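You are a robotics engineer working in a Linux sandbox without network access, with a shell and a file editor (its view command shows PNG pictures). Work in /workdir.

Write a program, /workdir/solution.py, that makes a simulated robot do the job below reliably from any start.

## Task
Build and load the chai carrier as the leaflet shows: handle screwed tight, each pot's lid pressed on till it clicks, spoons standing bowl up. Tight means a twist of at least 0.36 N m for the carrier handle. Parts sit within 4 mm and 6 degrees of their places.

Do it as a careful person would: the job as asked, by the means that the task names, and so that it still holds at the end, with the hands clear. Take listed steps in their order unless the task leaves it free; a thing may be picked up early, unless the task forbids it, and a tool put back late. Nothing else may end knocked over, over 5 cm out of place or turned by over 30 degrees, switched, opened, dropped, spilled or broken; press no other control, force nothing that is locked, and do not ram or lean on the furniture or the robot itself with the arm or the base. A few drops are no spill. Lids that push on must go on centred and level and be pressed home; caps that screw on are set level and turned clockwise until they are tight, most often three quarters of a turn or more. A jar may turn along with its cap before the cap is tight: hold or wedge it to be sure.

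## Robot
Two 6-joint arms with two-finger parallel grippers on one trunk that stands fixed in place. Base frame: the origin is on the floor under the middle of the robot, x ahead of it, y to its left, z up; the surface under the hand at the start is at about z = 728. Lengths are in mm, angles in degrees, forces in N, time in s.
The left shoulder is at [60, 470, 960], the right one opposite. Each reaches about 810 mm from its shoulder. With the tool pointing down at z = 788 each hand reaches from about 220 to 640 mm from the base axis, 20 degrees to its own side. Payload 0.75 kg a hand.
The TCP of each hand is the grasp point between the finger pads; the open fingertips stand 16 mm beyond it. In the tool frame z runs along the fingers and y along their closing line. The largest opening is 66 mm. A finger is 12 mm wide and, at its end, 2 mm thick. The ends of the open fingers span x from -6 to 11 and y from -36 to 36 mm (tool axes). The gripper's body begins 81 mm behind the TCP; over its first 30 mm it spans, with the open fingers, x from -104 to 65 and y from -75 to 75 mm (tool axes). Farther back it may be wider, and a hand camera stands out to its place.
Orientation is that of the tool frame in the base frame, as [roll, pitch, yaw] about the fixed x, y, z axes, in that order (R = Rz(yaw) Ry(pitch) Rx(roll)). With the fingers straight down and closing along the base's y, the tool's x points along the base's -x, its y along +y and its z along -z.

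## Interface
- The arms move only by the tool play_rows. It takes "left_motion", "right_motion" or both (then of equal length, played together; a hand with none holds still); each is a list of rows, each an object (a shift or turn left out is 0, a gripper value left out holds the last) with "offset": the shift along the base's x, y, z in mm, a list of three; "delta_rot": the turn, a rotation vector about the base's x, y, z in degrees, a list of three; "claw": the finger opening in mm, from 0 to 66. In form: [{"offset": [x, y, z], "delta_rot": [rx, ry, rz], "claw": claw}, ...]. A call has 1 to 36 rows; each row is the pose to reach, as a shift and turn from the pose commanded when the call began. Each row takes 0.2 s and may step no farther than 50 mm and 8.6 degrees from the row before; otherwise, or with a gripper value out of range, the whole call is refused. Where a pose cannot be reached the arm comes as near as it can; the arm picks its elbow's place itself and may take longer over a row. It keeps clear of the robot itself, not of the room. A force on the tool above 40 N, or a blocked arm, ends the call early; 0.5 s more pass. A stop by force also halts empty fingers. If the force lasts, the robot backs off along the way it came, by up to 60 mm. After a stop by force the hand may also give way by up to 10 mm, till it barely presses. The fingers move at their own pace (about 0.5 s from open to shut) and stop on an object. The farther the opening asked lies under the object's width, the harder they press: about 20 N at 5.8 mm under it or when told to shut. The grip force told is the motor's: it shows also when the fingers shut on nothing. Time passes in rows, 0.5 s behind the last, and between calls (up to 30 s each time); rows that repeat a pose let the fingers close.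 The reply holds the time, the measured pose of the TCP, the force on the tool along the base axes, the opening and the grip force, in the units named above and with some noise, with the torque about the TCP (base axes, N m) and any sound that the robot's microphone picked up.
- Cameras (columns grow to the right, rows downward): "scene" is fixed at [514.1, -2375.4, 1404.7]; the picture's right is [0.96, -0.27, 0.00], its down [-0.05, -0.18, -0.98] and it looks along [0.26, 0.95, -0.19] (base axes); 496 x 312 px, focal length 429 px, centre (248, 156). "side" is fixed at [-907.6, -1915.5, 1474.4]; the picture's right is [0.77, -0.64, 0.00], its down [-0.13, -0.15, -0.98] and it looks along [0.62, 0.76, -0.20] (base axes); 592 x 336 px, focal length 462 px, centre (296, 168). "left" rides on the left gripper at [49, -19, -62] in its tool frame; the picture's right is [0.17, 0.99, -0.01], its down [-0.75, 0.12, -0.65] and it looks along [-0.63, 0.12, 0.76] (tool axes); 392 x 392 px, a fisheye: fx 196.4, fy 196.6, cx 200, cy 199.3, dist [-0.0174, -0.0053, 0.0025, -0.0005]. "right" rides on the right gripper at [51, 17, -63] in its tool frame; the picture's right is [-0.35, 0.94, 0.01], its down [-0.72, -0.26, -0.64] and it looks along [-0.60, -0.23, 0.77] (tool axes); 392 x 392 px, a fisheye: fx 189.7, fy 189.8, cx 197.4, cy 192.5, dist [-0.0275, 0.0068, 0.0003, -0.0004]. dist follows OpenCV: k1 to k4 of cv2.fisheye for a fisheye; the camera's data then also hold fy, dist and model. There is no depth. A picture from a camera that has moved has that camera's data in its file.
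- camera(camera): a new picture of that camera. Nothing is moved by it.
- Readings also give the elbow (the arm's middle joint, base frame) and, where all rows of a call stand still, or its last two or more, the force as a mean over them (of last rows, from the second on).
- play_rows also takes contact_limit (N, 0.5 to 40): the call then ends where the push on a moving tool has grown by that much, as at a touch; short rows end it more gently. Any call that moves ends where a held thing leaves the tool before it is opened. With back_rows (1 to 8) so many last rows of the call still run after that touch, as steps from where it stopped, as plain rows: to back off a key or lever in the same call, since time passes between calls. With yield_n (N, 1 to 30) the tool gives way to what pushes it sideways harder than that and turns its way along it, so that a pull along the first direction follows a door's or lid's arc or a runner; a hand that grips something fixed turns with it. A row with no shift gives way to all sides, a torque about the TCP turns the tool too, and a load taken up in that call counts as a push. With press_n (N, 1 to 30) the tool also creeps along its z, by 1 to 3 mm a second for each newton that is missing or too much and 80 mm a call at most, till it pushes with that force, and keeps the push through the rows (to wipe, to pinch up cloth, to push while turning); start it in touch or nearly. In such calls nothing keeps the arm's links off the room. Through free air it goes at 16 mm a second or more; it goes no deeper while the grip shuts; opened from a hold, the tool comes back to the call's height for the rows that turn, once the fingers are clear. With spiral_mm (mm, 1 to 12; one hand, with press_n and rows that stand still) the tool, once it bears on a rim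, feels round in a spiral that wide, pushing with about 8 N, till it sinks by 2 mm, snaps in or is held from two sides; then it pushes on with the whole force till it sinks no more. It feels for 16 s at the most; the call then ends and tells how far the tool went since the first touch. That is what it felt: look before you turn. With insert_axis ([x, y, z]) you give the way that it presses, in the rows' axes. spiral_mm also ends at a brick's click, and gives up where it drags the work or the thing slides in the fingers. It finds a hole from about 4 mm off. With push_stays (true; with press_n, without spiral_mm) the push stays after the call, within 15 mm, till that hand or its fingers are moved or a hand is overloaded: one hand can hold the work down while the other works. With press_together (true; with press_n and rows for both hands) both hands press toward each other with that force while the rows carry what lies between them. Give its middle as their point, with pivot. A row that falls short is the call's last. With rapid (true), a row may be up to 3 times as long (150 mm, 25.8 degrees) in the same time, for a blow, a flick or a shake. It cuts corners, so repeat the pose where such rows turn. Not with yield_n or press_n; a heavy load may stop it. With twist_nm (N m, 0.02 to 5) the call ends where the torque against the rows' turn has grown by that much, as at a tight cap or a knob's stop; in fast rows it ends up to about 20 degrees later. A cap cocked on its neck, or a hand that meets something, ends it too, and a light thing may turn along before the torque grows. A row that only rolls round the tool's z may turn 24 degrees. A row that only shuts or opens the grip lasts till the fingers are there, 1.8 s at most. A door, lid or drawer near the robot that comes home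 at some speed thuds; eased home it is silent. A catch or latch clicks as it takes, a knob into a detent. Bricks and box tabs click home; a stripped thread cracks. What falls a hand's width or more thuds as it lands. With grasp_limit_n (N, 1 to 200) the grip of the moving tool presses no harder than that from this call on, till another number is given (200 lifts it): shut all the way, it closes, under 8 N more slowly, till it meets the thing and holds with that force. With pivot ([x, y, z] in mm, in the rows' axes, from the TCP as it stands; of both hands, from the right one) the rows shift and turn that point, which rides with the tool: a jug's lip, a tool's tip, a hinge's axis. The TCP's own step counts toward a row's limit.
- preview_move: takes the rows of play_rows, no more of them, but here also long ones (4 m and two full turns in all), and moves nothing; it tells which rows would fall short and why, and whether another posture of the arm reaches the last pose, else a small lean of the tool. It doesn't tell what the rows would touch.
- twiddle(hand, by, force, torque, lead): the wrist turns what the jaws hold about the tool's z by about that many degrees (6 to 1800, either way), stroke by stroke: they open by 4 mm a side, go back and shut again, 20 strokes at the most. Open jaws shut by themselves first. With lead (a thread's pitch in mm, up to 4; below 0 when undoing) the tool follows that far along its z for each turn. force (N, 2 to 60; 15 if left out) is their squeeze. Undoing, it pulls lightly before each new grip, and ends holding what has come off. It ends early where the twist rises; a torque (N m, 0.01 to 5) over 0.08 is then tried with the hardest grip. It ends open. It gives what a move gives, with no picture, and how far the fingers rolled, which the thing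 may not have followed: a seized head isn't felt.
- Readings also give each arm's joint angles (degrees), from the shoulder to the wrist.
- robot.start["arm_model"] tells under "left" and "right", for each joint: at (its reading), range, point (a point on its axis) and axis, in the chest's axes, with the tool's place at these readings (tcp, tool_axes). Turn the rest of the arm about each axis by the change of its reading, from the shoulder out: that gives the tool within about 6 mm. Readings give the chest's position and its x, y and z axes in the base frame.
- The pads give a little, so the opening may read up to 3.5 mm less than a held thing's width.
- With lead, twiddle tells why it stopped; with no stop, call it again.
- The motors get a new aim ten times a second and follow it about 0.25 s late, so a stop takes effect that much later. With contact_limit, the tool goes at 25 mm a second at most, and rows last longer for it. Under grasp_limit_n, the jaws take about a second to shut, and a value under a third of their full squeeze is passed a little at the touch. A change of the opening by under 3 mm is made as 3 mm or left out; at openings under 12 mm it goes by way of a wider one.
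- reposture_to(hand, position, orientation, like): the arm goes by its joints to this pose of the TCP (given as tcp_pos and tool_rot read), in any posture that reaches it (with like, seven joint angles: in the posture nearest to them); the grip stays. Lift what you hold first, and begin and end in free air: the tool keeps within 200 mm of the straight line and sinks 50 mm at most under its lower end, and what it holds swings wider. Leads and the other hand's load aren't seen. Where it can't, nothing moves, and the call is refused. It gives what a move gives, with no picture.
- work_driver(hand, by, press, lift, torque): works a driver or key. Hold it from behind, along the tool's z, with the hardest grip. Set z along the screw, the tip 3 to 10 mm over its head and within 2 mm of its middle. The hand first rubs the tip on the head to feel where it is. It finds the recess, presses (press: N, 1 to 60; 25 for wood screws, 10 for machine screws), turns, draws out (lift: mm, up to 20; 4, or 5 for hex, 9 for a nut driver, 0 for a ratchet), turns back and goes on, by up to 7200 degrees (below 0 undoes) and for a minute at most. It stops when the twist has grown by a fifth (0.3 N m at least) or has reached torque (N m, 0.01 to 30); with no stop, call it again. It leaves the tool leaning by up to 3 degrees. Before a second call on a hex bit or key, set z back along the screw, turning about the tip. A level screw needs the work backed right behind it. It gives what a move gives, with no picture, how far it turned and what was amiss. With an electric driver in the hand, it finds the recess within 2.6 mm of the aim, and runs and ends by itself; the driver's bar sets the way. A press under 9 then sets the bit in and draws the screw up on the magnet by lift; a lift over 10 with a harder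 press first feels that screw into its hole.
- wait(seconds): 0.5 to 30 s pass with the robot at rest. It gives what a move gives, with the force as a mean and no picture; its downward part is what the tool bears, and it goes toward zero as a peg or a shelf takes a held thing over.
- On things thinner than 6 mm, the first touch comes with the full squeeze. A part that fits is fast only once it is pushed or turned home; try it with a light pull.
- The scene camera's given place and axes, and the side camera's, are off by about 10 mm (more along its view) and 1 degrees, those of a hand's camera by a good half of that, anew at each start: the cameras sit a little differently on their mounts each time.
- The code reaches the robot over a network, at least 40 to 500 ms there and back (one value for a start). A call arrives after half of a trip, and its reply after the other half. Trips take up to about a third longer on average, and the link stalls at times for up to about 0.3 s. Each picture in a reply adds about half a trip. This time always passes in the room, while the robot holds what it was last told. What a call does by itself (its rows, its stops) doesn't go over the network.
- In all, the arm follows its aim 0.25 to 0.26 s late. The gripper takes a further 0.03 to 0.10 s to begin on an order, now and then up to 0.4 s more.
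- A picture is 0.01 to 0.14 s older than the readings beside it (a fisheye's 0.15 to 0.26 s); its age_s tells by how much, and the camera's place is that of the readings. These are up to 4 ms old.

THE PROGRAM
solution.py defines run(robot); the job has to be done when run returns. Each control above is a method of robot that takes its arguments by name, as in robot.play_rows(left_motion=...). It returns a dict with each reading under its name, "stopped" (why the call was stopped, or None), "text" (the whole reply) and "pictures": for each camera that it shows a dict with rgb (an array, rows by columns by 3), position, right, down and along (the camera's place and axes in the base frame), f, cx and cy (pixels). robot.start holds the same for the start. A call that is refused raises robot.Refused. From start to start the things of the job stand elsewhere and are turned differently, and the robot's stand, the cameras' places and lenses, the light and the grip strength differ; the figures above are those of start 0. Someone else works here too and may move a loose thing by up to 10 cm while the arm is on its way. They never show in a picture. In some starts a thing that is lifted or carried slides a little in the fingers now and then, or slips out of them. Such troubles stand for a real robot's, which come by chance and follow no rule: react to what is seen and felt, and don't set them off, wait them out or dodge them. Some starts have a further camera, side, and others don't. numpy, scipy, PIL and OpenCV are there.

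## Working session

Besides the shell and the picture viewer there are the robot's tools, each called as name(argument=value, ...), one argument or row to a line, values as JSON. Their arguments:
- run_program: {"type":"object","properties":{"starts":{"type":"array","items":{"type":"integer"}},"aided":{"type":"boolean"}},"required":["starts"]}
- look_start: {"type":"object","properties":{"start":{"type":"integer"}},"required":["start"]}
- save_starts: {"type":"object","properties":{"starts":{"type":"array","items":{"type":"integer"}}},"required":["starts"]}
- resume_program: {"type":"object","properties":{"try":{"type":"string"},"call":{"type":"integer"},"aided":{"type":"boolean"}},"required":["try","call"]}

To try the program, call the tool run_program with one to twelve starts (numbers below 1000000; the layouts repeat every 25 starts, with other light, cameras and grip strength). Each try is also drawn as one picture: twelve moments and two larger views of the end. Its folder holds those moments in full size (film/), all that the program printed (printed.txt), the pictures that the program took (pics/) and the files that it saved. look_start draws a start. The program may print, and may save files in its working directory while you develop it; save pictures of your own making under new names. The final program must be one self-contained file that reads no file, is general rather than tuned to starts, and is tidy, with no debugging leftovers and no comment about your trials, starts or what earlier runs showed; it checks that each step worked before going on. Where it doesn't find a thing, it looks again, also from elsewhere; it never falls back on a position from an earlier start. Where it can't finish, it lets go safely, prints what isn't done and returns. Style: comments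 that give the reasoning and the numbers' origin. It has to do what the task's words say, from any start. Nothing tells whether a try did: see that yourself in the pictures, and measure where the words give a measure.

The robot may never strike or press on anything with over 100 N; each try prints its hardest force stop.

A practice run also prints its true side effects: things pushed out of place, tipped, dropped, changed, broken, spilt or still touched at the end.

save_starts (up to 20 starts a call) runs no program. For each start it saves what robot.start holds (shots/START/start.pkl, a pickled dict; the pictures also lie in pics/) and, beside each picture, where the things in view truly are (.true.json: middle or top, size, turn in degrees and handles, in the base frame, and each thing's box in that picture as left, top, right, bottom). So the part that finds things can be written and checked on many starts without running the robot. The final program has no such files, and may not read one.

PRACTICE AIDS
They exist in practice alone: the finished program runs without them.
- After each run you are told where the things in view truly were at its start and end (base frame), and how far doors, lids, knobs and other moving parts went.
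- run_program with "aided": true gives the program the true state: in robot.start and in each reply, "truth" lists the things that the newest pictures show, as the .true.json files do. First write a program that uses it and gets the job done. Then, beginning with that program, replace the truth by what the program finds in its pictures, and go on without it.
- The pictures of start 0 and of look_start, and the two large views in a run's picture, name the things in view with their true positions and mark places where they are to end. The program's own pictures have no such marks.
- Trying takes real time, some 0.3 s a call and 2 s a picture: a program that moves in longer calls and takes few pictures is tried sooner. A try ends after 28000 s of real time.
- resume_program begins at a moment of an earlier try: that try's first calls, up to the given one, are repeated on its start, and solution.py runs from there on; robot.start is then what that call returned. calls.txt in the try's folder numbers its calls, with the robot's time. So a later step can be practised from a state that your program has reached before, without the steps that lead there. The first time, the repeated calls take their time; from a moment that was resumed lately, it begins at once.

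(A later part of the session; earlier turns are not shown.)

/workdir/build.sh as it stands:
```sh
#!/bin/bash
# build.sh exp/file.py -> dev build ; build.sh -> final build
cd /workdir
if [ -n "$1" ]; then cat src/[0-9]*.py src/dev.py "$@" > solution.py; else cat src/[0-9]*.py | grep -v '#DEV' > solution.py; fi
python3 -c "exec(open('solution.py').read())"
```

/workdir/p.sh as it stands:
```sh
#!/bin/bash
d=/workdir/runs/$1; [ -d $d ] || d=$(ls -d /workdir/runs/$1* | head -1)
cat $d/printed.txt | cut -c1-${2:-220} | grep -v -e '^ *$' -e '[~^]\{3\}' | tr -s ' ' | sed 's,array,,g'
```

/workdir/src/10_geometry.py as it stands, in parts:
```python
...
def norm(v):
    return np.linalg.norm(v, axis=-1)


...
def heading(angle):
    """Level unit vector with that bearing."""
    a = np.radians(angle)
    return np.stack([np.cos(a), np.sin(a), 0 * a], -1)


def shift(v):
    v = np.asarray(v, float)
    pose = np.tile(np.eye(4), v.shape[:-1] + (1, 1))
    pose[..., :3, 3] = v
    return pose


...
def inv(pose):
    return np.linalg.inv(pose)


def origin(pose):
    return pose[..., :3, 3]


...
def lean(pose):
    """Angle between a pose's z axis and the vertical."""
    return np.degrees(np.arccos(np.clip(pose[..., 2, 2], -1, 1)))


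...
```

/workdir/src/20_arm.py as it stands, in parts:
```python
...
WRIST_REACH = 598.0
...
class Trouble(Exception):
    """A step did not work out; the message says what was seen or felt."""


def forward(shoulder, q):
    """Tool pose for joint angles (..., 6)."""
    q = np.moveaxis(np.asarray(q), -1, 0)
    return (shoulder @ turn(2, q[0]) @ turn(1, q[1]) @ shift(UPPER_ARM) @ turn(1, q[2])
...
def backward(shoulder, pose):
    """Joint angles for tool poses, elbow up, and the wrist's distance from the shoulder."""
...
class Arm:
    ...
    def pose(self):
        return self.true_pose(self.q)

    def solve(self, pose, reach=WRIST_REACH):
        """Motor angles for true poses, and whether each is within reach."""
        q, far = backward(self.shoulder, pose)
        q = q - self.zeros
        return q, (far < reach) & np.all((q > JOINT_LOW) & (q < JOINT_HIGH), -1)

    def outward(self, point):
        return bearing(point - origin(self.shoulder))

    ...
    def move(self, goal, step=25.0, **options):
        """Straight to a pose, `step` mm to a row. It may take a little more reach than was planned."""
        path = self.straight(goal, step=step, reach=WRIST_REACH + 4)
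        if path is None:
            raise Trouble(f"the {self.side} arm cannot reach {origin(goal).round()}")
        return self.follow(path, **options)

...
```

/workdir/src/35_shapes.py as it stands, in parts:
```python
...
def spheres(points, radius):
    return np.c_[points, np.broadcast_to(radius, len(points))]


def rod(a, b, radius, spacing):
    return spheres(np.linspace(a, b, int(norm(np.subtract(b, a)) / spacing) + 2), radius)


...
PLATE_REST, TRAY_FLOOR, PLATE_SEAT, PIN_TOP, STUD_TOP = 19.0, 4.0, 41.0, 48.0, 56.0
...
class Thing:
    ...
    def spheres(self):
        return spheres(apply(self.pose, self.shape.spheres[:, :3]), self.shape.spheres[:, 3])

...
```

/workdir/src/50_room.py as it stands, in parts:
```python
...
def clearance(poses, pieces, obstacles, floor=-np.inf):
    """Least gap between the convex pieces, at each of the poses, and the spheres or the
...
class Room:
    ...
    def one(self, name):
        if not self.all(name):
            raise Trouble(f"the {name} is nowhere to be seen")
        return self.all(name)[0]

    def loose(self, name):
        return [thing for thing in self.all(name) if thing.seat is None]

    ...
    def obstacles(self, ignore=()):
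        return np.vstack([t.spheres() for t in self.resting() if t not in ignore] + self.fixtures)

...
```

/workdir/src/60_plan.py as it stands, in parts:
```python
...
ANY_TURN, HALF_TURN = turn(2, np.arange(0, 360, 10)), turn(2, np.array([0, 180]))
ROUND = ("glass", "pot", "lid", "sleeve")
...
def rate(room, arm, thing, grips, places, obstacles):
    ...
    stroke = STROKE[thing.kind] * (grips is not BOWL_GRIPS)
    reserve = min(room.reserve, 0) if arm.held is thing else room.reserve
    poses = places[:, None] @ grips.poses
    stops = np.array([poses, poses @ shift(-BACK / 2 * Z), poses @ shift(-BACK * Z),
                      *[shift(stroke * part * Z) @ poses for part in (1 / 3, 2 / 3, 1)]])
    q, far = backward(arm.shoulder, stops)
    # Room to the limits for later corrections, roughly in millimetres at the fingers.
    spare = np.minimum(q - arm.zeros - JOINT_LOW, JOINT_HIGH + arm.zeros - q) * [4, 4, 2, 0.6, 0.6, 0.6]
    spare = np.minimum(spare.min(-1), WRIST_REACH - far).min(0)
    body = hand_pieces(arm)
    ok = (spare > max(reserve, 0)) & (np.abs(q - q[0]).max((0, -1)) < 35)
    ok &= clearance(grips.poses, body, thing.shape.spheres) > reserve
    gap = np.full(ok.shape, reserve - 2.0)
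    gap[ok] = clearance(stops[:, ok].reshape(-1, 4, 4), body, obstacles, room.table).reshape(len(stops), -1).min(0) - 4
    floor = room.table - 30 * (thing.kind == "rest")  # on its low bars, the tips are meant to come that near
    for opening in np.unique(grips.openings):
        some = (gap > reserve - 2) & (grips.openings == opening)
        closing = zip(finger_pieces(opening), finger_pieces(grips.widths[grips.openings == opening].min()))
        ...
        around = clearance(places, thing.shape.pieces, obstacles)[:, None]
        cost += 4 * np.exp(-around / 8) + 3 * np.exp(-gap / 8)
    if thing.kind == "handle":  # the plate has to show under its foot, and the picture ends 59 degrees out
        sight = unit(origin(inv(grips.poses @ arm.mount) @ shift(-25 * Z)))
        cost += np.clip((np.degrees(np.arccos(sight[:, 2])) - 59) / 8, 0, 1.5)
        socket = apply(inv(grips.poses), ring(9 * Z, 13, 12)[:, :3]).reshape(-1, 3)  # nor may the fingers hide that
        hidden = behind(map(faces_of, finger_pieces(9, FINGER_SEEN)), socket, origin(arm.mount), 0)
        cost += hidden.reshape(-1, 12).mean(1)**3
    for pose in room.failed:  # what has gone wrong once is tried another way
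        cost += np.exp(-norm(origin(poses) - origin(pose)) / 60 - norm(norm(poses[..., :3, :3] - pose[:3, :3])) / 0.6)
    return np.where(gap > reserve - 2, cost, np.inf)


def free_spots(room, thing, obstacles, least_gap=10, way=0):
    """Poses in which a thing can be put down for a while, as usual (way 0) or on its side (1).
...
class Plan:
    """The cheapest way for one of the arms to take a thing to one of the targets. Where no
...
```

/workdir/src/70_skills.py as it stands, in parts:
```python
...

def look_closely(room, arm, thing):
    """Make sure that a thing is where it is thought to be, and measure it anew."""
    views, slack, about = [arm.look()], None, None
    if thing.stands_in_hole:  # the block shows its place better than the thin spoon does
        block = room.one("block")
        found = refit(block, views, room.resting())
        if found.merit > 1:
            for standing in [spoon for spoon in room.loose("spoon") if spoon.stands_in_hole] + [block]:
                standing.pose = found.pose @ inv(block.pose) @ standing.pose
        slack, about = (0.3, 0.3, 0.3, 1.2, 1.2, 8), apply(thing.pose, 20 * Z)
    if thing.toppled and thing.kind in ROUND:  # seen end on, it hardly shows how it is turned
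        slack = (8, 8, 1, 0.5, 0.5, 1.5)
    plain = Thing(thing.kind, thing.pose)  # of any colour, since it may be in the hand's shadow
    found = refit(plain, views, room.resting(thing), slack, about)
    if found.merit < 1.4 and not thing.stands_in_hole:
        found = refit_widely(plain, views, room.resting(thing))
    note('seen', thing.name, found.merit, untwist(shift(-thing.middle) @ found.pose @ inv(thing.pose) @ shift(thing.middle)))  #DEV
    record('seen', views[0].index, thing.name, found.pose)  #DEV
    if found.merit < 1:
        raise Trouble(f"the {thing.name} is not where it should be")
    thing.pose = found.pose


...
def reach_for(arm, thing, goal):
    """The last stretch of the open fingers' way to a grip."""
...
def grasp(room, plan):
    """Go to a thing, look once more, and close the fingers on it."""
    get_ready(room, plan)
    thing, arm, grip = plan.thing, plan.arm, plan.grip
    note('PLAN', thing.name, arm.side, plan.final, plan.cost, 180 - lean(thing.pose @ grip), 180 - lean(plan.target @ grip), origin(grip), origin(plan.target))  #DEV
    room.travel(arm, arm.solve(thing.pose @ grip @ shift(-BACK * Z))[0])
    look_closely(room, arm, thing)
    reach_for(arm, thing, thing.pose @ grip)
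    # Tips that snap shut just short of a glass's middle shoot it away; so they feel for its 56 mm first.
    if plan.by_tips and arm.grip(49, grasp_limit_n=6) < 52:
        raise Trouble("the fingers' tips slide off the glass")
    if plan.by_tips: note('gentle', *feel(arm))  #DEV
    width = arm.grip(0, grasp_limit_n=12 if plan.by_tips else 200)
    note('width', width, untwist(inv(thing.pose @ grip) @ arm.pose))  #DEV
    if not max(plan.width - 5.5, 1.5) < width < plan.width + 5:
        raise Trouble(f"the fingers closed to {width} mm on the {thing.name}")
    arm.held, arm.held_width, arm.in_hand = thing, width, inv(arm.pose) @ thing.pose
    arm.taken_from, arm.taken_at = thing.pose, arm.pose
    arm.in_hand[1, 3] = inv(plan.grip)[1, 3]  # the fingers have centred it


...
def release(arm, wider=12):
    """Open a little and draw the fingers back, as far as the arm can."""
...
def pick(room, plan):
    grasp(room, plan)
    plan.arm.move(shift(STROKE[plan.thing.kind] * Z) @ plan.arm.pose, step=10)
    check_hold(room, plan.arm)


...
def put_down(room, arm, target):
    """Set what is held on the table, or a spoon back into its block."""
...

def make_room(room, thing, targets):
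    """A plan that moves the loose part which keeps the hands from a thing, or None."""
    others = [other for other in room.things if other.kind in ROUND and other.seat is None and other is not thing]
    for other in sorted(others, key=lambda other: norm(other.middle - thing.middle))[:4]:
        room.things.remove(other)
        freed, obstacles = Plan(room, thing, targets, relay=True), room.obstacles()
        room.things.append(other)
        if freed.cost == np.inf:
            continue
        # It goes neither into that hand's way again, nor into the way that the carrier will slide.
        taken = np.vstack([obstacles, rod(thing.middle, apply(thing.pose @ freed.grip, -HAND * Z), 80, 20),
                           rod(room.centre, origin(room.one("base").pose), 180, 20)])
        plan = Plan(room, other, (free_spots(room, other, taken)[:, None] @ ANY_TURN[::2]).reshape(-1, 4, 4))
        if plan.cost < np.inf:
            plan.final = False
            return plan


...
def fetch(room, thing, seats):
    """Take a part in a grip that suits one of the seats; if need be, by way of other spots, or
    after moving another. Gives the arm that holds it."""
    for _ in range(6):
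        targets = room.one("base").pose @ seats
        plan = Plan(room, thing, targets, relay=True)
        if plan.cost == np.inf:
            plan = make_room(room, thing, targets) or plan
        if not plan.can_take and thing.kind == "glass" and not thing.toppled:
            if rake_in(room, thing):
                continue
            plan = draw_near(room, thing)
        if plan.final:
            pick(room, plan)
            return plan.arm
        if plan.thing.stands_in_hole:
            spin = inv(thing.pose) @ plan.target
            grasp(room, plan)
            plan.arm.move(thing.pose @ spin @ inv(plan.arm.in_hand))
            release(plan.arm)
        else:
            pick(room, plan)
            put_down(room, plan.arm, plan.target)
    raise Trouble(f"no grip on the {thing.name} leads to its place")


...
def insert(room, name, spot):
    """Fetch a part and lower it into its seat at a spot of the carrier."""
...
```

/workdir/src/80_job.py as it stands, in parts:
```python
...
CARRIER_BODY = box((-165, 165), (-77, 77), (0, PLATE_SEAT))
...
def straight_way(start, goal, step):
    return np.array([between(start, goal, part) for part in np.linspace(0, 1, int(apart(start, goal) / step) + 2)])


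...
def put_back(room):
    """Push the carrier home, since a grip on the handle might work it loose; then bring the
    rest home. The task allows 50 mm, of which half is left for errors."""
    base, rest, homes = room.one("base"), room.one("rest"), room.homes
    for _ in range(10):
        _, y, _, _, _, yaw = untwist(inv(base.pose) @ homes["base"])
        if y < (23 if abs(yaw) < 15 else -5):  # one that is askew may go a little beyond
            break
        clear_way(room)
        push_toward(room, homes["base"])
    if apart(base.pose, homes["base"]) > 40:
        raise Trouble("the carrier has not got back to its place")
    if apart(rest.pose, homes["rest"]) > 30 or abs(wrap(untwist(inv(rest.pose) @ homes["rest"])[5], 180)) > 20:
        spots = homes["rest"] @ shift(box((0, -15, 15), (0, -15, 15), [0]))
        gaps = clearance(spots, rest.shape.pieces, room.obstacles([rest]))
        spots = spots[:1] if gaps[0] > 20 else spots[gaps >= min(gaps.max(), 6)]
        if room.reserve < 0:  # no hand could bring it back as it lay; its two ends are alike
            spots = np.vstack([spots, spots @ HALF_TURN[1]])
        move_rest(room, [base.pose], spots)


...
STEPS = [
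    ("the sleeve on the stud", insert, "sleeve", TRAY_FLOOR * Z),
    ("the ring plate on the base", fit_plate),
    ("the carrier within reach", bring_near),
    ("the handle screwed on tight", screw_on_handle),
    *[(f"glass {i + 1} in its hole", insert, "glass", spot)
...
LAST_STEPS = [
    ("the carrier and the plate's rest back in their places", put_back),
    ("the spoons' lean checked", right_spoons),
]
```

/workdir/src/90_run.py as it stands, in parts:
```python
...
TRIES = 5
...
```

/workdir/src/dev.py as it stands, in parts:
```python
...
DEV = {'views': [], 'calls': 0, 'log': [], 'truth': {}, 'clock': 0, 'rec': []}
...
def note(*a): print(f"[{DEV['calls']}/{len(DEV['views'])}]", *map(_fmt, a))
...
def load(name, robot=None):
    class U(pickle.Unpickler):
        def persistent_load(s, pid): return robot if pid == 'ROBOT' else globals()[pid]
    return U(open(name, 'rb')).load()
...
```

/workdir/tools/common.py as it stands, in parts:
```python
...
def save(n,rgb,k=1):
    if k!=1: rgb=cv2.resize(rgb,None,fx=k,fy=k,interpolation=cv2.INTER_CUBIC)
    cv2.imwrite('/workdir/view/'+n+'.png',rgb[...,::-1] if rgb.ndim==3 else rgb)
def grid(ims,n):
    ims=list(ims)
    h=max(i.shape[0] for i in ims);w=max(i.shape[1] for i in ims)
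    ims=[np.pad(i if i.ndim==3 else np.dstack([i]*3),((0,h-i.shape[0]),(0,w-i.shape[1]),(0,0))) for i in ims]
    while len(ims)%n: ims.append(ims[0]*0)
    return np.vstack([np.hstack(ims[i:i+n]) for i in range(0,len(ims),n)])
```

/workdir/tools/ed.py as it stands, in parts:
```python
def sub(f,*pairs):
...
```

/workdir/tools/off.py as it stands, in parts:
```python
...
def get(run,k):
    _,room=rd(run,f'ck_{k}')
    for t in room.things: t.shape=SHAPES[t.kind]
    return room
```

```bash
cd /workdir; grep -v "play_rows$\|camera$" runs/085_start60141/calls.txt | head -20; ls runs/085_start60141/pics | grep png | sed -n 60,90p | tr '\n' ' '; cd tools; cat > x.py <<'E'
from off import *
def pics(r): return sorted(glob.glob(f'/workdir/runs/{r}/pics/*.png'),key=lambda f:int(os.path.basename(f).split('_')[0]))
ims=[]
for r in ('085_start100245','085_start110271','085_start30063'):
    P=pics(r);print([os.path.basename(p) for p in P[-14:]])
    for f in P[-3:]:
        im=cv2.imread(f)[...,::-1][::-1,::-1];ims.append(cv2.resize(im[170:370,96:296],(420,420),interpolation=cv2.INTER_CUBIC))
save('a',grid(ims,3))
E
python3 x.py
```

```text
1 0.8 s reposture_to
2 1.7 s reposture_to
233 482.7 s reposture_to
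247 507.2 s reposture_to
257 531.0 s reposture_to
698 1243.3 s reposture_to
738 1303.7 s reposture_to
198_left.png 206_left.png 208_left.png 212_left.png 216_left.png 219_right.png 223_right.png 228_right.png 235_left.png 247_left.png 252_right.png 257_right.png 262_right.png 271_right.png 275_right.png 277_right.png 279_right.png 281_right.png 283_right.png 297_left.png 300_right.png 302_right.png 305_right.png 309_right.png 317_right.png 321_right.png 323_right.png 331_right.png 334_right.png 339_right.png 346_left.png ['1035_right.png', '1042_right.png', '1045_right.png', '1051_right.png', '1054_right.png', '1056_right.png', '1058_right.png', '1061_right.png', '1072_right.png', '1074_right.png', '1076_right.png', '1078_right.png', '1080_right.png', '1082_right.png']
['977_right.png', '979_right.png', '981_right.png', '984_right.png', '997_right.png', '999_right.png', '1001_right.png', '1003_right.png', '1005_right.png', '1007_right.png', '1010_right.png', '1019_right.png', '1021_right.png', '1023_right.png']
['926_left.png', '933_left.png', '936_left.png', '941_left.png', '946_right.png', '948_right.png', '950_right.png', '952_right.png', '954_right.png', '956_right.png', '959_right.png', '968_right.png', '971_right.png', '973_right.png']
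```

View /workdir/view/a.png

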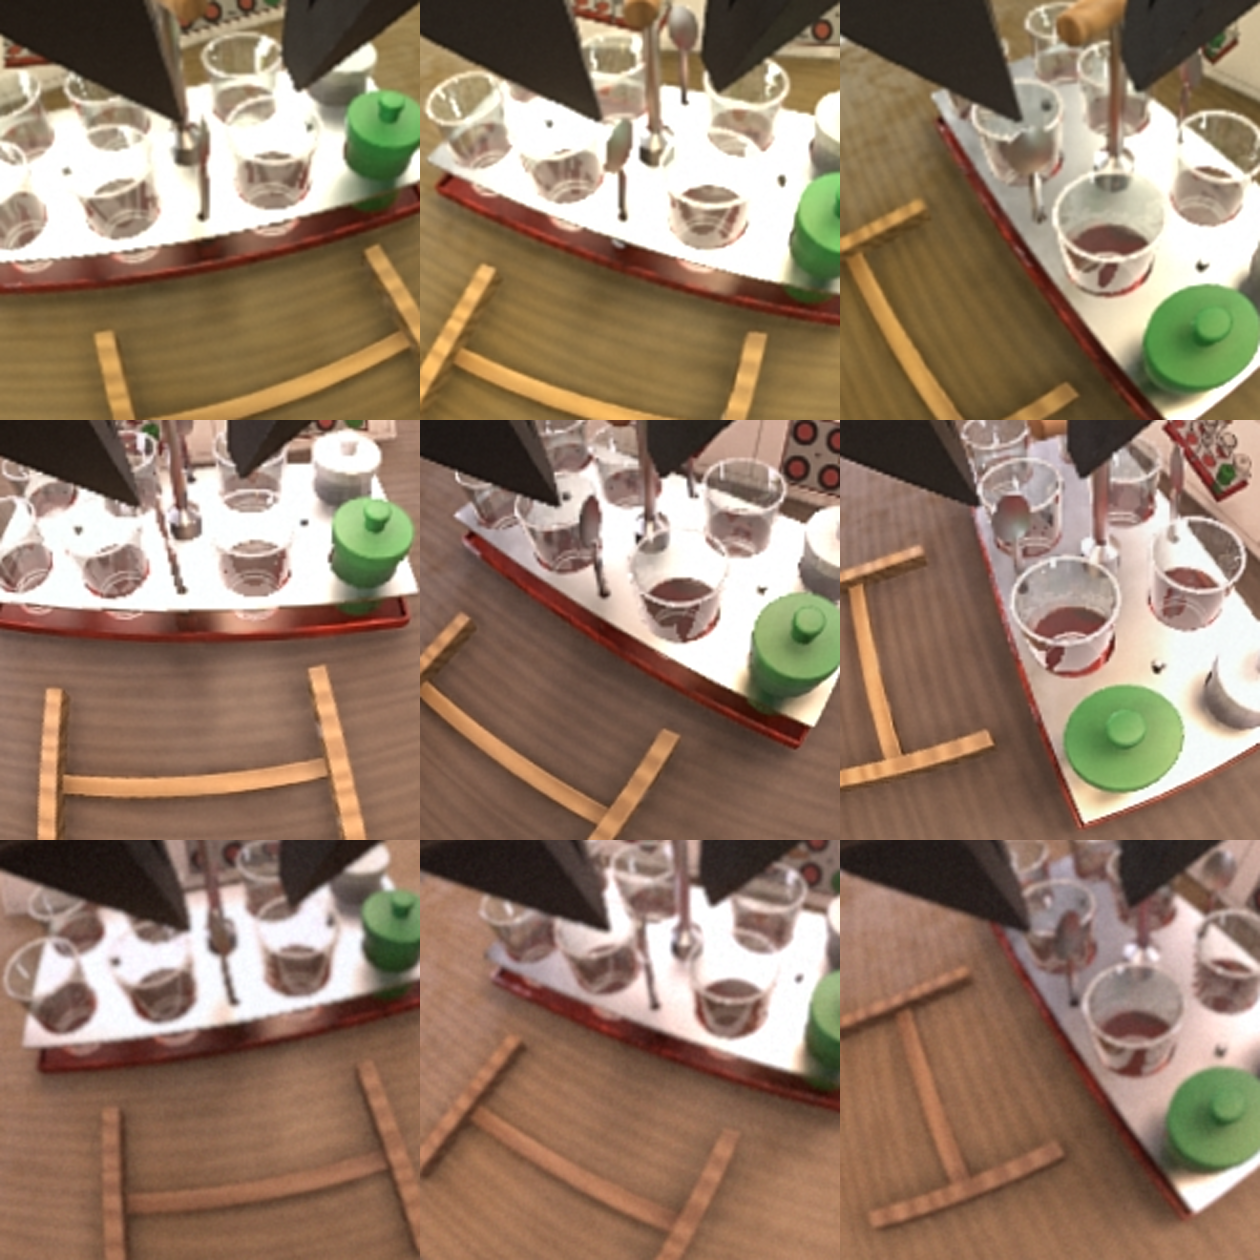

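```bash
cd /workdir/tools; cat > x.py <<'E'
from off import *
import json
ims=[]
for n in ('252_right','257_right','262_right','271_right','275_right','277_right','279_right','281_right','283_right','300_right','305_right','321_right'):
    f=f'/workdir/runs/085_start60141/pics/{n}.png'
    j=json.load(open(f[:-3]+'json'));print(n,j.get('position'),j.get('along'))
    ims.append(np.ascontiguousarray(cv2.imread(f)[...,::-1][::-1,::-1][40:380,26:366]))
save('a',grid(ims,4))
E
python3 x.py; sed -n 195,262p ../runs/085_start60141/calls.txt | awk '{printf "%s:%s:%s ",$1,$2,substr($4,1,3)}'
```

```text
252_right [482.8, -38.4, 792.5] [0.9213, -0.1144, -0.3716]
257_right [459.3, -37.3, 815.4] [0.9278, -0.1038, -0.3584]
262_right [351.9, -381.0, 858.7] [-0.1324, 0.5619, -0.8165]
271_right [346.4, -379.6, 842.9] [-0.0937, 0.5655, -0.8194]
275_right [318.6, 8.2, 945.5] [0.1231, 0.9788, -0.1635]
277_right [327.3, 12.7, 945.3] [0.0448, 0.9853, -0.1644]
279_right [320.5, 13.5, 944.6] [0.0967, 0.9933, -0.0627]
281_right [323.8, 17.4, 942.7] [0.0571, 0.9951, -0.081]
283_right [320.6, 23.2, 947.2] [0.1247, 0.9875, -0.0956]
300_right [238.9, -251.6, 998.3] [0.8049, -0.2471, -0.5395]
305_right [313.8, -419.4, 998.8] [0.4214, 0.6893, -0.5894]
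321_right [279.9, 89.3, 856.8] [0.9927, 0.0518, 0.1084]
195:404.0:cam 196:409.1:pla 197:410.8:pla 198:412.0:pla 199:416.7:pla 200:417.6:pla 201:417.8:cam 202:418.9:pla 203:420.8:pla 204:421.9:pla 205:422.9:pla 206:424.2:pla 207:428.9:pla 208:430.8:pla 209:431.8:pla 210:432.9:pla 211:434.1:pla 212:436.0:pla 213:436.1:cam 214:439.8:pla 215:445.8:pla 216:448.5:pla 217:448.6:cam 218:450.4:pla 219:451.7:pla 220:452.9:pla 221:454.8:pla 222:454.9:cam 223:466.4:pla 224:471.1:pla 225:474.4:pla 226:474.5:cam 227:475.9:pla 228:476.9:pla 229:478.8:pla 230:479.9:pla 231:480.9:pla 232:481.8:pla 233:482.7:rep 234:484.2:pla 235:484.3:cam 236:489.7:pla 237:493.4:pla 238:493.5:cam 239:495.9:pla 240:496.1:cam 241:498.4:pla 242:498.6:cam 243:500.8:pla 244:500.9:cam 245:503.1:pla 246:503.3:cam 247:507.2:rep 248:512.6:pla 249:517.0:pla 250:518.5:pla 251:519.9:pla 252:521.4:pla 253:522.9:pla 254:524.1:pla 255:526.0:pla 256:530.1:pla 257:531.0:rep 258:534.7:pla 259:534.9:cam 260:538.7:pla 261:542.2:pla 262:542.4:cam 
```

View /workdir/view/a.png

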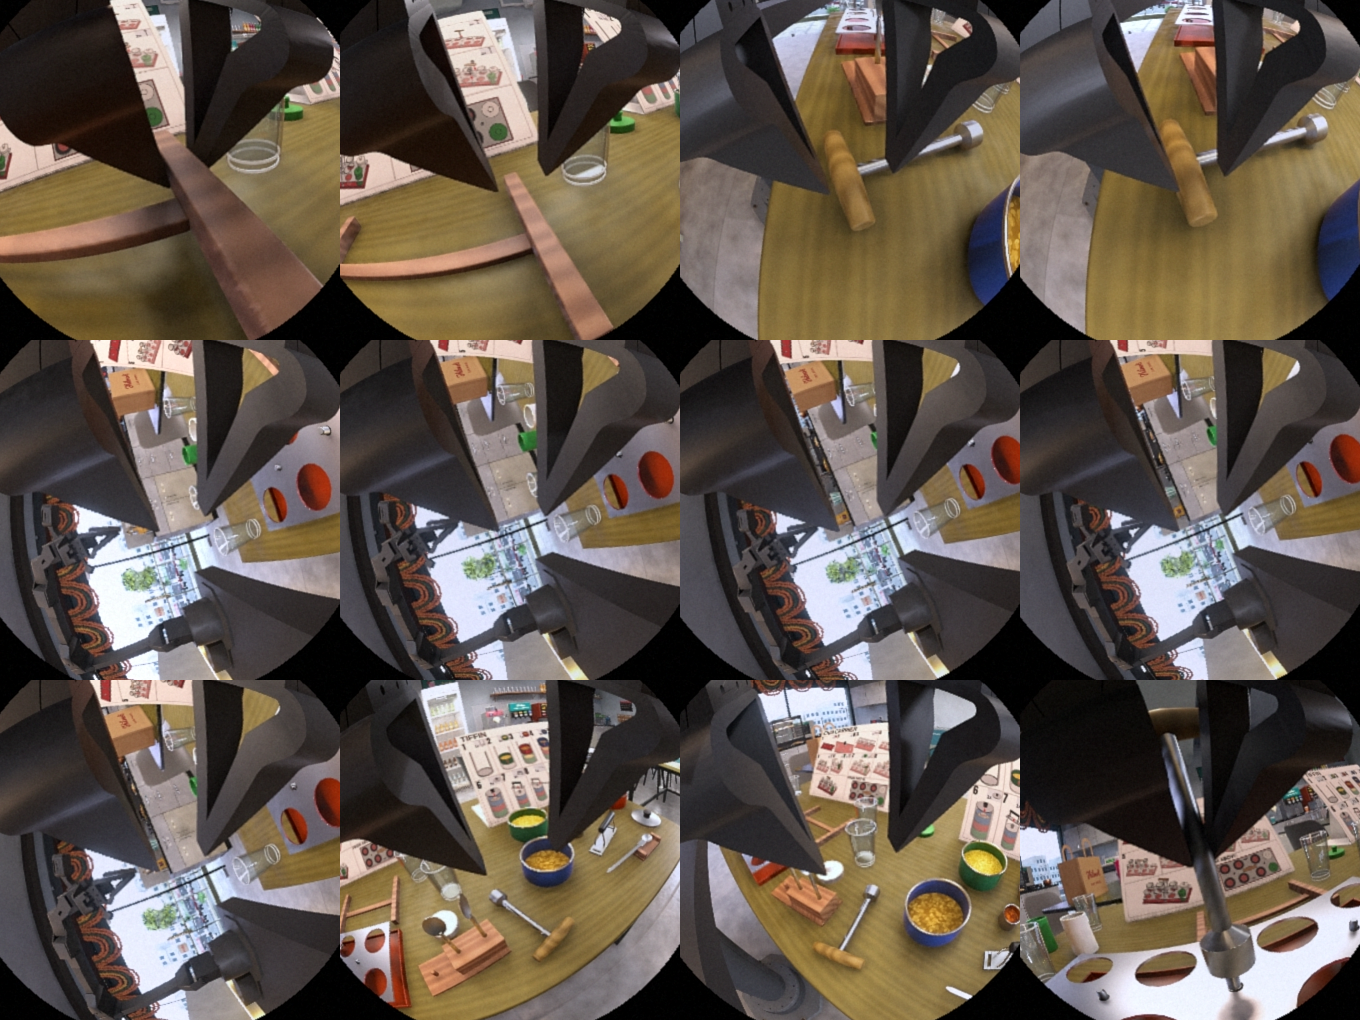

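```bash
cd /workdir/tools; cp -r ../src ../src_bak_085; cat > e.py <<'E'
from ed import *
sub('20_arm.py','''    """A step did not work out; the message says what was seen or felt."""
''','''    """A step did not work out; the message says what was seen or felt."""


class OutOfReach(Trouble):
    """Seen from close by, a thing is too far off for the grip that was planned."""
''')
sub('60_plan.py','''    spare = np.minimum(spare.min(-1), WRIST_REACH - far).min(0)
''','''    spare[..., 1] *= np.clip((q[..., 2] - 11) / 45, 0, 1)  # with a straighter elbow, the shoulder turns more for each
    spare = np.minimum(spare.min(-1), WRIST_REACH - far).min(0)
''','''    for pose in room.failed:  # what has gone wrong once is tried another way
        cost += np.exp(-norm(origin(poses) - origin(pose)) / 60 - norm(norm(poses[..., :3, :3] - pose[:3, :3])) / 0.6)
''','''    for count, pose in enumerate(room.failed):  # what has gone wrong is tried another way, ever more keenly
        unlike = norm(origin(poses) - origin(pose)) / 60 + norm(norm(poses[..., :3, :3] - pose[:3, :3])) / 0.6
        cost += (1 + count / 2) * np.exp(-unlike)
''')
sub('70_skills.py','''    look_closely(room, arm, thing)
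    reach_for(arm, thing, thing.pose @ grip)
''','''    look_closely(room, arm, thing)
    if not arm.solve(thing.pose @ grip, WRIST_REACH + 4)[1]:
        room.failed.append(thing.pose @ grip)
        raise OutOfReach(f"the {thing.name} is just out of the {arm.side} arm's reach")
    reach_for(arm, thing, thing.pose @ grip)
''','''    if not max(plan.width - 5.5, 1.5) < width < plan.width + 5:
''','''    if arm.reply["stopped"] or not max(plan.width - 5.5, 1.5) < width < plan.width + 5:  # a stop halts them anywhere
''','''def make_room(room, thing, targets):
''','''def aside_plan(room, thing, taken):
    """A plan that sets a round part down anywhere clear of the taken spheres."""
    plan = Plan(room, thing, (free_spots(room, thing, taken)[:, None] @ ANY_TURN[::2]).reshape(-1, 4, 4))
    plan.final = False
    return plan


def make_room(room, thing, targets):
''','''        plan = Plan(room, other, (free_spots(room, other, taken)[:, None] @ ANY_TURN[::2]).reshape(-1, 4, 4))
        if plan.cost < np.inf:
            plan.final = False
            return plan
''','''        plan = aside_plan(room, other, taken)
        if plan.cost < np.inf:
            return plan
''','''        if plan.final:
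            pick(room, plan)
            return plan.arm
        if plan.thing.stands_in_hole:
            spin = inv(thing.pose) @ plan.target
            grasp(room, plan)
            plan.arm.move(thing.pose @ spin @ inv(plan.arm.in_hand))
            release(plan.arm)
        else:
            pick(room, plan)
            put_down(room, plan.arm, plan.target)
''','''        with contextlib.suppress(OutOfReach):  # then plan anew, from what that hand has seen
            if plan.final:
                pick(room, plan)
                return plan.arm
            if plan.thing.stands_in_hole:
                spin = inv(thing.pose) @ plan.target
                grasp(room, plan)
                plan.arm.move(thing.pose @ spin @ inv(plan.arm.in_hand))
                release(plan.arm)
            else:
                pick(room, plan)
                put_down(room, plan.arm, plan.target)
''')
sub('80_job.py','''    base, rest, homes = room.one("base"), room.one("rest"), room.homes
    for _ in range(10):
''','''    base, rest, homes = room.one("base"), room.one("rest"), room.homes
    way, lane = straight_way(base.pose, homes["base"], 40), rod(origin(base.pose), origin(homes["base"]), 180, 20)
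    for part in [thing for thing in room.things if thing.kind in ROUND and thing.seat is None]:
        if clearance(way, [CARRIER_BODY], part.spheres()).min() < 0:  # left there when the work was broken off
            plan = aside_plan(room, part, np.vstack([room.obstacles([part]), lane]))
            pick(room, plan)
            put_down(room, plan.arm, plan.target)
    for _ in range(10):
''')
E
python3 e.py; cat > x.py <<'E'
from off import *
def show(p,thing):
    if p.cost==np.inf: print('inf',p.can_take);return
    o=[]
    for P in (thing.pose,p.target):
        g=P@p.grip;q,far=backward(p.arm.shoulder,g)
        out=heading(p.arm.outward(origin(g)))
        m=[k for k in np.arange(0,40,.5) if p.arm.solve(shift(k*out)@g,WRIST_REACH+4)[1]]
        o.append(f'{origin(P).round()} q1 {(q-p.arm.zeros)[1]:.1f} q4 {q[4]:.0f} far {far:.0f} margin {max(m)}')
    print(p.arm.side,p.final,round(p.cost,2),'tilt',round(180-lean(thing.pose@p.grip)),*o)
room=get('080_start1015',12)
pot=room.one('green pot');T=room.one('base').pose@shift([128,-40,TRAY_FLOOR])@ANY_TURN
for xy in ((560,48),(562,52),(564,56),(568,60),(575,70)):
    pot.pose=shift([*xy,room.table]);show(Plan(room,pot,T,relay=True),pot)
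base=room.one('base');lane=rod(origin(base.pose), origin(room.homes["base"]), 180, 20)
show(aside_plan(room,pot,np.vstack([room.obstacles([pot]), lane])),pot)
room=get('083_start2000',9);g=room.loose('glass')[0];show(Plan(room,g,room.one('base').pose@shift([-128,-40,TRAY_FLOOR])@ANY_TURN,relay=True),g)
E
python3 x.py; cd ..; grep "CHECKPOINT 12" runs/080_start1015/printed.txt; grep -h "robot says" runs/07[4-9]*/printed.txt runs/08[0-3]*/printed.txt | grep stopped | cut -d' ' -f2- | cut -c1-110 | sed 's/row [0-9]*/row/' | sort | uniq -c
```

```text
right True 2.99 tilt 42 [560.  48. 733.] q1 68.7 q4 37 far 593 margin 2.5 [ 370. -183.  738.] q1 44.8 q4 83 far 491 margin 39.5
right True 3.36 tilt 42 [562.  52. 733.] q1 68.7 q4 34 far 593 margin 2.5 [ 370. -183.  738.] q1 44.8 q4 83 far 491 margin 39.5
right True 3.5 tilt 49 [564.  56. 733.] q1 67.4 q4 27 far 585 margin 6.5 [ 370. -183.  738.] q1 27.8 q4 41 far 331 margin 39.5
left False 5.62 tilt 28 [568.  60. 733.] q1 56.8 q4 43 far 566 margin 34.5 [319. 184. 733.] q1 30.1 q4 57 far 408 margin 39.5
left False 5.6 tilt 28 [575.  70. 733.] q1 56.1 q4 41 far 563 margin 37.5 [319. 184. 733.] q1 30.1 q4 57 far 408 margin 39.5
left False 0.67 tilt 28 [575.  70. 733.] q1 56.1 q4 41 far 563 margin 37.5 [649. 255. 733.] q1 50.3 q4 36 far 537 margin 39.5
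right False 7.02 tilt 56 [ 756. -208.  719.] q1 69.0 q4 17 far 585 margin 2.5 [503.  72. 721.] q1 65.9 q4 40 far 575 margin 12.5
[673/104] CHECKPOINT 12 clock 1156.0
      6    robot says {'stopped': 'stopped in row (right hand): the held thing left the tool; the commanded pose is 
```

```bash
cd /workdir; cat > exp/r.py <<'E'
RESUME=('080_start1015',12);DEV['last']=13;TRIES=3;LAST_STEPS=[]
def stage(room):
    pot=room.one('green pot')
    if DEV.get('staged'): return
    DEV['staged']=1
    plan=Plan(room,pot,shift([561,51,room.table])@ANY_TURN,[room.arms[0]])
    pick(room,plan);put_down(room,plan.arm,plan.target)
def trial(room):
    stage(room)
    pot=room.one('green pot');note('pot at',origin(pot.pose));pot.pose=shift([-2,-2,0])@pot.pose
    insert(room,'green pot',[128,-40,TRAY_FLOOR])
STEPS[12]=('green pot',trial)
E
./build.sh exp/r.py
```

```text
(no output)
```

resume_program(
  try="080_start1015",
  call=673,
)

```text
start 1015: the program ran to its end; ended at 1234 s after 47 calls; force stops 0; side effects: none; picture: runs/086_start1015/film.png
truly, at the start (base frame, mm): carrier base middle [566.0, -26.0, 762.0], turned -81.0 degrees; spacer sleeve middle [318.0, -329.0, 751.0], turned -174.0 degrees; ring plate middle [393.0, -46.0, 751.0], turned -81.0 degrees; cutting glass middle [550.0, -244.0, 777.0], turned -111.0 degrees; cutting glass middle [341.0, 325.0, 777.0], turned 64.0 degrees; cutting glass middle [456.0, 175.0, 777.0], turned -10.0 degrees; cutting glass middle [467.0, 296.0, 777.0], turned 129.0 degrees; cutting glass middle [526.0, 239.0, 777.0], turned -13.0 degrees; cutting glass middle [650.0, -239.0, 777.0], turned 42.0 degrees; white sugar pot middle [335.0, 175.0, 769.0], turned 19.0 degrees; green fennel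 pot middle [664.0, 340.0, 769.0], turned -117.0 degrees; stirring spoon middle [398.0, -319.0, 800.0], turned -108.0 degrees; stirring spoon middle [409.0, -362.0, 800.0], turned -97.0 degrees; carrier handle middle [481.0, -391.0, 746.0], turned 134.0 degrees; white pot lid middle [642.0, -351.0, 747.0], turned -150.0 degrees; green pot lid middle [739.0, -298.0, 747.0], turned 26.0 degrees
truly, at the end (base frame, mm): carrier base middle [393.0, -49.0, 762.0], turned -83.0 degrees; spacer sleeve middle [393.0, -49.0, 756.0], turned -45.0 degrees; ring plate middle [393.0, -49.0, 774.0], turned -83.0 degrees; cutting glass middle [438.0, -92.0, 782.0], turned 36.0 degrees; cutting glass middle [337.0, 74.0, 782.0], turned -29.0 degrees; cutting glass middle [427.0, 5.0, 782.0], turned -143.0 degrees; cutting glass middle [417.0, 82.0, 782.0], turned 95.0 degrees; cutting glass middle [347.0, -4.0, 782.0], turned -130.0 degrees; cutting glass middle [360.0, -103.0, 782.0], turned 92.0 degrees; white sugar pot middle [450.0, -171.0, 774.0], turned 65.0 degrees; green fennel pot middle [370.0, -182.0, 774.0], turned -61.0 degrees; stirring spoon middle [398.0, -319.0, 800.0], turned -108.0 degrees; stirring spoon middle [409.0, -362.0, 800.0], turned -97.0 degrees; carrier handle middle [393.0, -49.0, 846.0], turned -164.0 degrees; white pot lid middle [642.0, -351.0, 747.0], turned -150.0 degrees; green pot lid middle [739.0, -298.0, 747.0], turned 26.0 degrees
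```

```bash
cd /workdir; ./p.sh 086_start1015 160
```

```text
[675/0] PLAN green pot left True 0.74 28.08 28.0 [ 1.2 -0.2 62.9] [561. 51. 732.6]
[677/1] seen green pot 2.22 [ 1.7 -0.1 -0.5 -0. -0. -0. ]
[681/1] at [-0.8 0.4 -0.7 -0.1 0.1 0.1]
[682/1] width 47.2 [-0.3 -0.5 -0.9 -0.1 0.1 0.2]
[684/2] hold green pot 0.89 90 [ 0.5 0.1 -1.4 0. 0. -0. ] 47.2
[686/3] hold green pot 0.88 88 [ 0.2 0.2 -0.7 0. 0. -0. ] 47.2
[688/3] put [ 0.4 1. -0.8]
[691/4] seen green pot 2.13 [-0.2 1.6 -1. -0. -0. 0. ]
[691/4] pot at [560.8 52.6 731.7]
[694/4] PLAN green pot right True 3.55 42.0 42.0 [-0.1 0.5 63.2] [ 369.8 -183.3 738.1]
[697/5] seen green pot 2.3 [ 3.6 4.5 -0.5 0. -0. 0. ]
[700/5] at [ 0.7 -0.2 0.8 0. 0.2 -0.3]
[701/5] width 47.6 [ 0.5 0.1 0.9 -0. 0.4 -0.3]
[703/6] hold green pot 0.97 101 [-1.6 0.1 -1.2 0.2 2.9 -0.2] 47.6
[706/7] hold green pot 0.93 99 [ 0.1 -0.6 -0.4 -0.8 0.5 0.9] 47.4
[706/7] carrier 0.72 178 [ 0.4 -0.1 1.4 -0.1 -0.2 0. ]
[711/7] over [-1.1 0.2 2.5]
[712/7] enter 1.0 [-0.3 0.5 -6.6] [2. 0.3 3.3]
[717/7] down True [-0.4 -0.2 1. ] None
[720/8] carrier 0.81 216 [-0.6 -0.1 1.2 -0.2 -0.1 0.2]
[720/8] INSPECT green pot 1.95 2.11 0.74 [ 1.2 -2.1 2.2] 0.72 None
[720/8] CHECKPOINT 13 clock 1233.8 MB 130
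real 64 MB 130 cpu 3
```

```bash
cd /workdir; sed -i 's/561,51,room/567,59,room/; s/shift(\[-2,-2,0\])/shift([-7,-9,0])/' exp/r.py; ./build.sh exp/r.py
```

```text
(no output)
```

resume_program(
  try="080_start1015",
  call=673,
)

```text
start 1015: the program ran to its end; ended at 1292 s after 76 calls; force stops 0; side effects: none; picture: runs/087_start1015/film.png
truly, at the start (base frame, mm): carrier base middle [566.0, -26.0, 762.0], turned -81.0 degrees; spacer sleeve middle [318.0, -329.0, 751.0], turned -174.0 degrees; ring plate middle [393.0, -46.0, 751.0], turned -81.0 degrees; cutting glass middle [550.0, -244.0, 777.0], turned -111.0 degrees; cutting glass middle [341.0, 325.0, 777.0], turned 64.0 degrees; cutting glass middle [456.0, 175.0, 777.0], turned -10.0 degrees; cutting glass middle [467.0, 296.0, 777.0], turned 129.0 degrees; cutting glass middle [526.0, 239.0, 777.0], turned -13.0 degrees; cutting glass middle [650.0, -239.0, 777.0], turned 42.0 degrees; white sugar pot middle [335.0, 175.0, 769.0], turned 19.0 degrees; green fennel pot middle [664.0, 340.0, 769.0], turned -117.0 degrees; stirring spoon middle [398.0, -319.0, 800.0], turned -108.0 degrees; stirring spoon middle [409.0, -362.0, 800.0], turned -97.0 degrees; carrier handle middle [481.0, -391.0, 746.0], turned 134.0 degrees; white pot lid middle [642.0, -351.0, 747.0], turned -150.0 degrees; green pot lid middle [739.0, -298.0, 747.0], turned 26.0 degrees
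truly, at the end (base frame, mm): carrier base middle [393.0, -49.0, 762.0], turned -83.0 degrees; ring plate middle [393.0, -49.0, 774.0], turned -83.0 degrees; cutting glass middle [438.0, -92.0, 782.0], turned 36.0 degrees; cutting glass middle [337.0, 74.0, 782.0], turned -29.0 degrees; cutting glass middle [426.0, 4.0, 782.0], turned -143.0 degrees; cutting glass middle [417.0, 82.0, 782.0], turned 95.0 degrees; cutting glass middle [347.0, -4.0, 782.0], turned -130.0 degrees; cutting glass middle [360.0, -103.0, 782.0], turned 92.0 degrees; white sugar pot middle [449.0, -171.0, 774.0], turned 65.0 degrees; green fennel pot middle [371.0, -180.0, 774.0], turned -168.0 degrees; stirring spoon middle [398.0, -319.0, 800.0], turned -108.0 degrees; stirring spoon middle [409.0, -362.0, 800.0], turned -97.0 degrees; carrier handle middle [393.0, -49.0, 846.0], turned -164.0 degrees; white pot lid middle [642.0, -351.0, 747.0], turned -150.0 degrees; green pot lid middle [739.0, -298.0, 747.0], turned 26.0 degrees; spoon block middle [396.0, -311.0, 752.0], turned -77.0 degrees
```

```bash
cd /workdir; ./p.sh 087_start1015 160; cat >> exp/r.py <<'E'
def trial2(room):
    stage(room); put_back(room)
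STEPS[12]=('back',trial2)
E
./build.sh exp/r.py
```

```text
[675/0] PLAN green pot left True 0.69 28.08 28.0 [ 1.2 -0.2 62.9] [567. 59. 732.6]
[677/1] seen green pot 2.5 [ 1. 0.2 -0.2 0. -0. 0. ]
[681/1] at [-1. 0.9 -0.4 -0.2 -0.1 -0. ]
[682/1] width 47.2 [-1.2 1.2 -0.6 -0. -0.1 -0. ]
[684/2] hold green pot 0.9 89 [-0.4 0.5 -1.3 0. 0. -0. ] 47.2
[686/3] hold green pot 0.91 91 [-0.8 -0.2 0.7 -0.3 1.3 0.1] 47.2
[688/3] put [ 0.5 1.1 -0.7]
[691/4] seen green pot 2.07 [-0.3 1.2 -1. -0. -0. 0. ]
[691/4] pot at [566.7 60.2 731.6]
[694/4] PLAN green pot right True 3.49 42.0 42.0 [ 0. 0.5 63.2] [ 369.8 -183.3 738.1]
[697/5] seen green pot 2.25 [ 8.1 12. -0.6 0. -0. 0. ]
[700/5] PLAN green pot left False 5.64 28.03 28.0 [ 1.2 -0.2 62.9] [318.9 184.1 732.6]
[703/6] seen green pot 2.13 [-0.6 -4. -0.7 -0. -0. 0. ]
[705/6] at [-0.5 -0.2 -0.9 -0.2 0. -0.1]
[706/6] width 47.2 [-1.6 0. -0.6 -0.3 -0.3 -0.1]
[708/7] hold green pot 0.88 90 [-1.1 0.4 -1.2 0. -0. -0. ] 47.2
[711/8] hold green pot 0.94 89 [ 0.2 -0.1 -0.2 0. -0. -0. ] 47.2
[713/8] put [ 2. -1.3 -0.4]
[716/9] seen green pot 2.21 [ 2.2 -1.7 -0.8 -0. 0. 0. ]
[719/9] PLAN green pot right True 2.32 41.97 42.0 [-0.4 -0.3 63.2] [ 369.8 -183.3 738.1]
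[722/10] seen green pot 2.41 [ 1.4 2.9 -0.3 0. 0. -0. ]
[727/10] at [ 1.9 1.4 1.3 0.1 -0.1 0.1]
[728/10] width 47.6 [2. 1.8 1.4 0. 0.2 0. ]
[730/11] hold green pot 0.9 99 [ 0.2 0.2 -2.2 0. -0. -0. ] 47.6
[733/12] hold green pot 0.91 103 [-0.9 -0.6 -0. -1.1 2.3 1. ] 47.6
[733/12] carrier 0.79 184 [ 0.2 0.1 1.4 -0.1 -0.2 0.1]
[738/12] over [-0.1 -0.2 4.1]
[739/12] enter 1.0 [-0. -0.3 -6.1] [3.6 2. 3.5]
[746/12] down True [ 0.5 -0.1 1.8] None
[749/13] carrier 0.79 252 [-0.2 -0.6 1.3 -0.2 -0.1 -0. ]
[749/13] INSPECT green pot 1.56 2.17 0.72 [-3. 2.5 0.2] 1.08 None
[749/13] CHECKPOINT 13 clock 1291.7 MB 135
real 125 MB 135 cpu 10
```

resume_program(
  try="080_start1015",
  call=673,
)

```text
start 1015: the program ran to its end; ended at 1309 s after 82 calls; force stops 0; side effects: none; picture: runs/088_start1015/film.png
truly, at the start (base frame, mm): carrier base middle [566.0, -26.0, 762.0], turned -81.0 degrees; spacer sleeve middle [318.0, -329.0, 751.0], turned -174.0 degrees; ring plate middle [393.0, -46.0, 751.0], turned -81.0 degrees; cutting glass middle [550.0, -244.0, 777.0], turned -111.0 degrees; cutting glass middle [341.0, 325.0, 777.0], turned 64.0 degrees; cutting glass middle [456.0, 175.0, 777.0], turned -10.0 degrees; cutting glass middle [467.0, 296.0, 777.0], turned 129.0 degrees; cutting glass middle [526.0, 239.0, 777.0], turned -13.0 degrees; cutting glass middle [650.0, -239.0, 777.0], turned 42.0 degrees; white sugar pot middle [335.0, 175.0, 769.0], turned 19.0 degrees; green fennel pot middle [664.0, 340.0, 769.0], turned -117.0 degrees; stirring spoon middle [398.0, -319.0, 800.0], turned -108.0 degrees; stirring spoon middle [409.0, -362.0, 800.0], turned -97.0 degrees; carrier handle middle [481.0, -391.0, 746.0], turned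 134.0 degrees; white pot lid middle [642.0, -351.0, 747.0], turned -150.0 degrees; green pot lid middle [739.0, -298.0, 747.0], turned 26.0 degrees
truly, at the end (base frame, mm): carrier base middle [543.0, -28.0, 762.0], turned -81.0 degrees; ring plate middle [544.0, -28.0, 774.0], turned -81.0 degrees; cutting glass middle [590.0, -69.0, 782.0], turned 38.0 degrees; cutting glass middle [483.0, 93.0, 782.0], turned -27.0 degrees; cutting glass middle [575.0, 27.0, 782.0], turned -141.0 degrees; cutting glass middle [562.0, 104.0, 782.0], turned 97.0 degrees; cutting glass middle [495.0, 15.0, 782.0], turned -128.0 degrees; cutting glass middle [512.0, -83.0, 782.0], turned 94.0 degrees; white sugar pot middle [604.0, -148.0, 774.0], turned 67.0 degrees; green fennel pot middle [646.0, 257.0, 769.0], turned -129.0 degrees; stirring spoon middle [398.0, -319.0, 800.0], turned -108.0 degrees; stirring spoon middle [409.0, -362.0, 800.0], turned -97.0 degrees; carrier handle middle [543.0, -28.0, 846.0], turned -162.0 degrees; white pot lid middle [642.0, -351.0, 747.0], turned -150.0 degrees; green pot lid middle [739.0, -298.0, 747.0], turned 26.0 degrees; plate rest middle [376.0, -44.0, 742.0], turned -80.0 degrees
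```

```bash
cd /workdir; ./p.sh 088_start1015 160 | grep -v "hold\|carrier 0"
```

```text
[675/0] PLAN green pot left True 0.69 28.08 28.0 [ 1.2 -0.2 62.9] [567. 59. 732.6]
[677/1] seen green pot 2.56 [ 1.2 0.2 -0.2 -0. -0. -0. ]
[680/1] at [-0.2 0.7 1.5 -0. 0. 0.4]
[681/1] width 47.2 [-0.6 1.6 0.8 -0.1 -0.1 0.4]
[687/3] put [ 0.3 0.8 -0.5]
[690/4] seen green pot 2.13 [-0.5 1.5 -1.1 -0. -0. 0. ]
[691/4] PLAN green pot left False 0.68 28.03 28.0 [ 1.2 -0.2 62.9] [649. 254.7 732.6]
[693/5] seen green pot 2.13 [ 0.5 -0.7 -0.2 -0. -0. -0. ]
[698/5] at [ 1.1 -0.2 0.5 0.2 0.3 -0.1]
[699/5] width 47.2 [ 0.9 -1.1 0.6 -0.1 0.3 0. ]
[705/7] put [ 1.7 -1.5 -0.6]
[708/8] seen green pot 2.31 [ 1.8 -0.9 -1.3 -0. -0. 0. ]
[708/8] PUSH right 0.66 -2.02 174.46 1.77 14.0 40.0 [ -1. -85.5 3.9]
[715/8] towed [ 2. -1.2 0.2 0. -0.1 0. ] [] []
[720/9] PUSH right 0.92 5.04 123.86 -0.43 14.0 140.0 [ -2.9 -83.1 5.1]
[725/9] towed [ 0.5 -3.5 0.7 0.4 0.2 0.2] [] []
[729/10] PUSH right 0.83 4.25 72.62 -1.49 21.0 140.0 [ -7.2 -83.1 4.8]
[734/10] towed [-2.3 -0.5 0.5 0.1 -0.2 0.1] [] []
[740/11] PLAN rest left True 1.97 8.0 8.0 [-89. -22.8 19.3] [377.6 -45.9 732.6]
[742/12] seen rest 1.68 [-0.1 0.1 -0.3 -0. -0. -0.1]
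[744/12] at [ 0.4 -0.9 0.7 0.1 0.1 -0.2]
[745/12] width 10.8 [-0.4 -0.5 0.6 -0.1 -0.1 -0.1]
[752/14] put [ 0.3 0.3 -0.7]
[755/15] seen rest 1.95 [ 0.2 0.3 -0.4 0. -0. -0.4]
[755/15] CHECKPOINT 13 clock 1308.7 MB 145
real 159 MB 145 cpu 18
```

```bash
cd /workdir; ./build.sh; cp solution.py final_088.py; ./build.sh exp/full.py; cat exp/full.py; df -h /workdir | tail -1
```

```text
/dev/vda        252G   21G   61G  26% /
```

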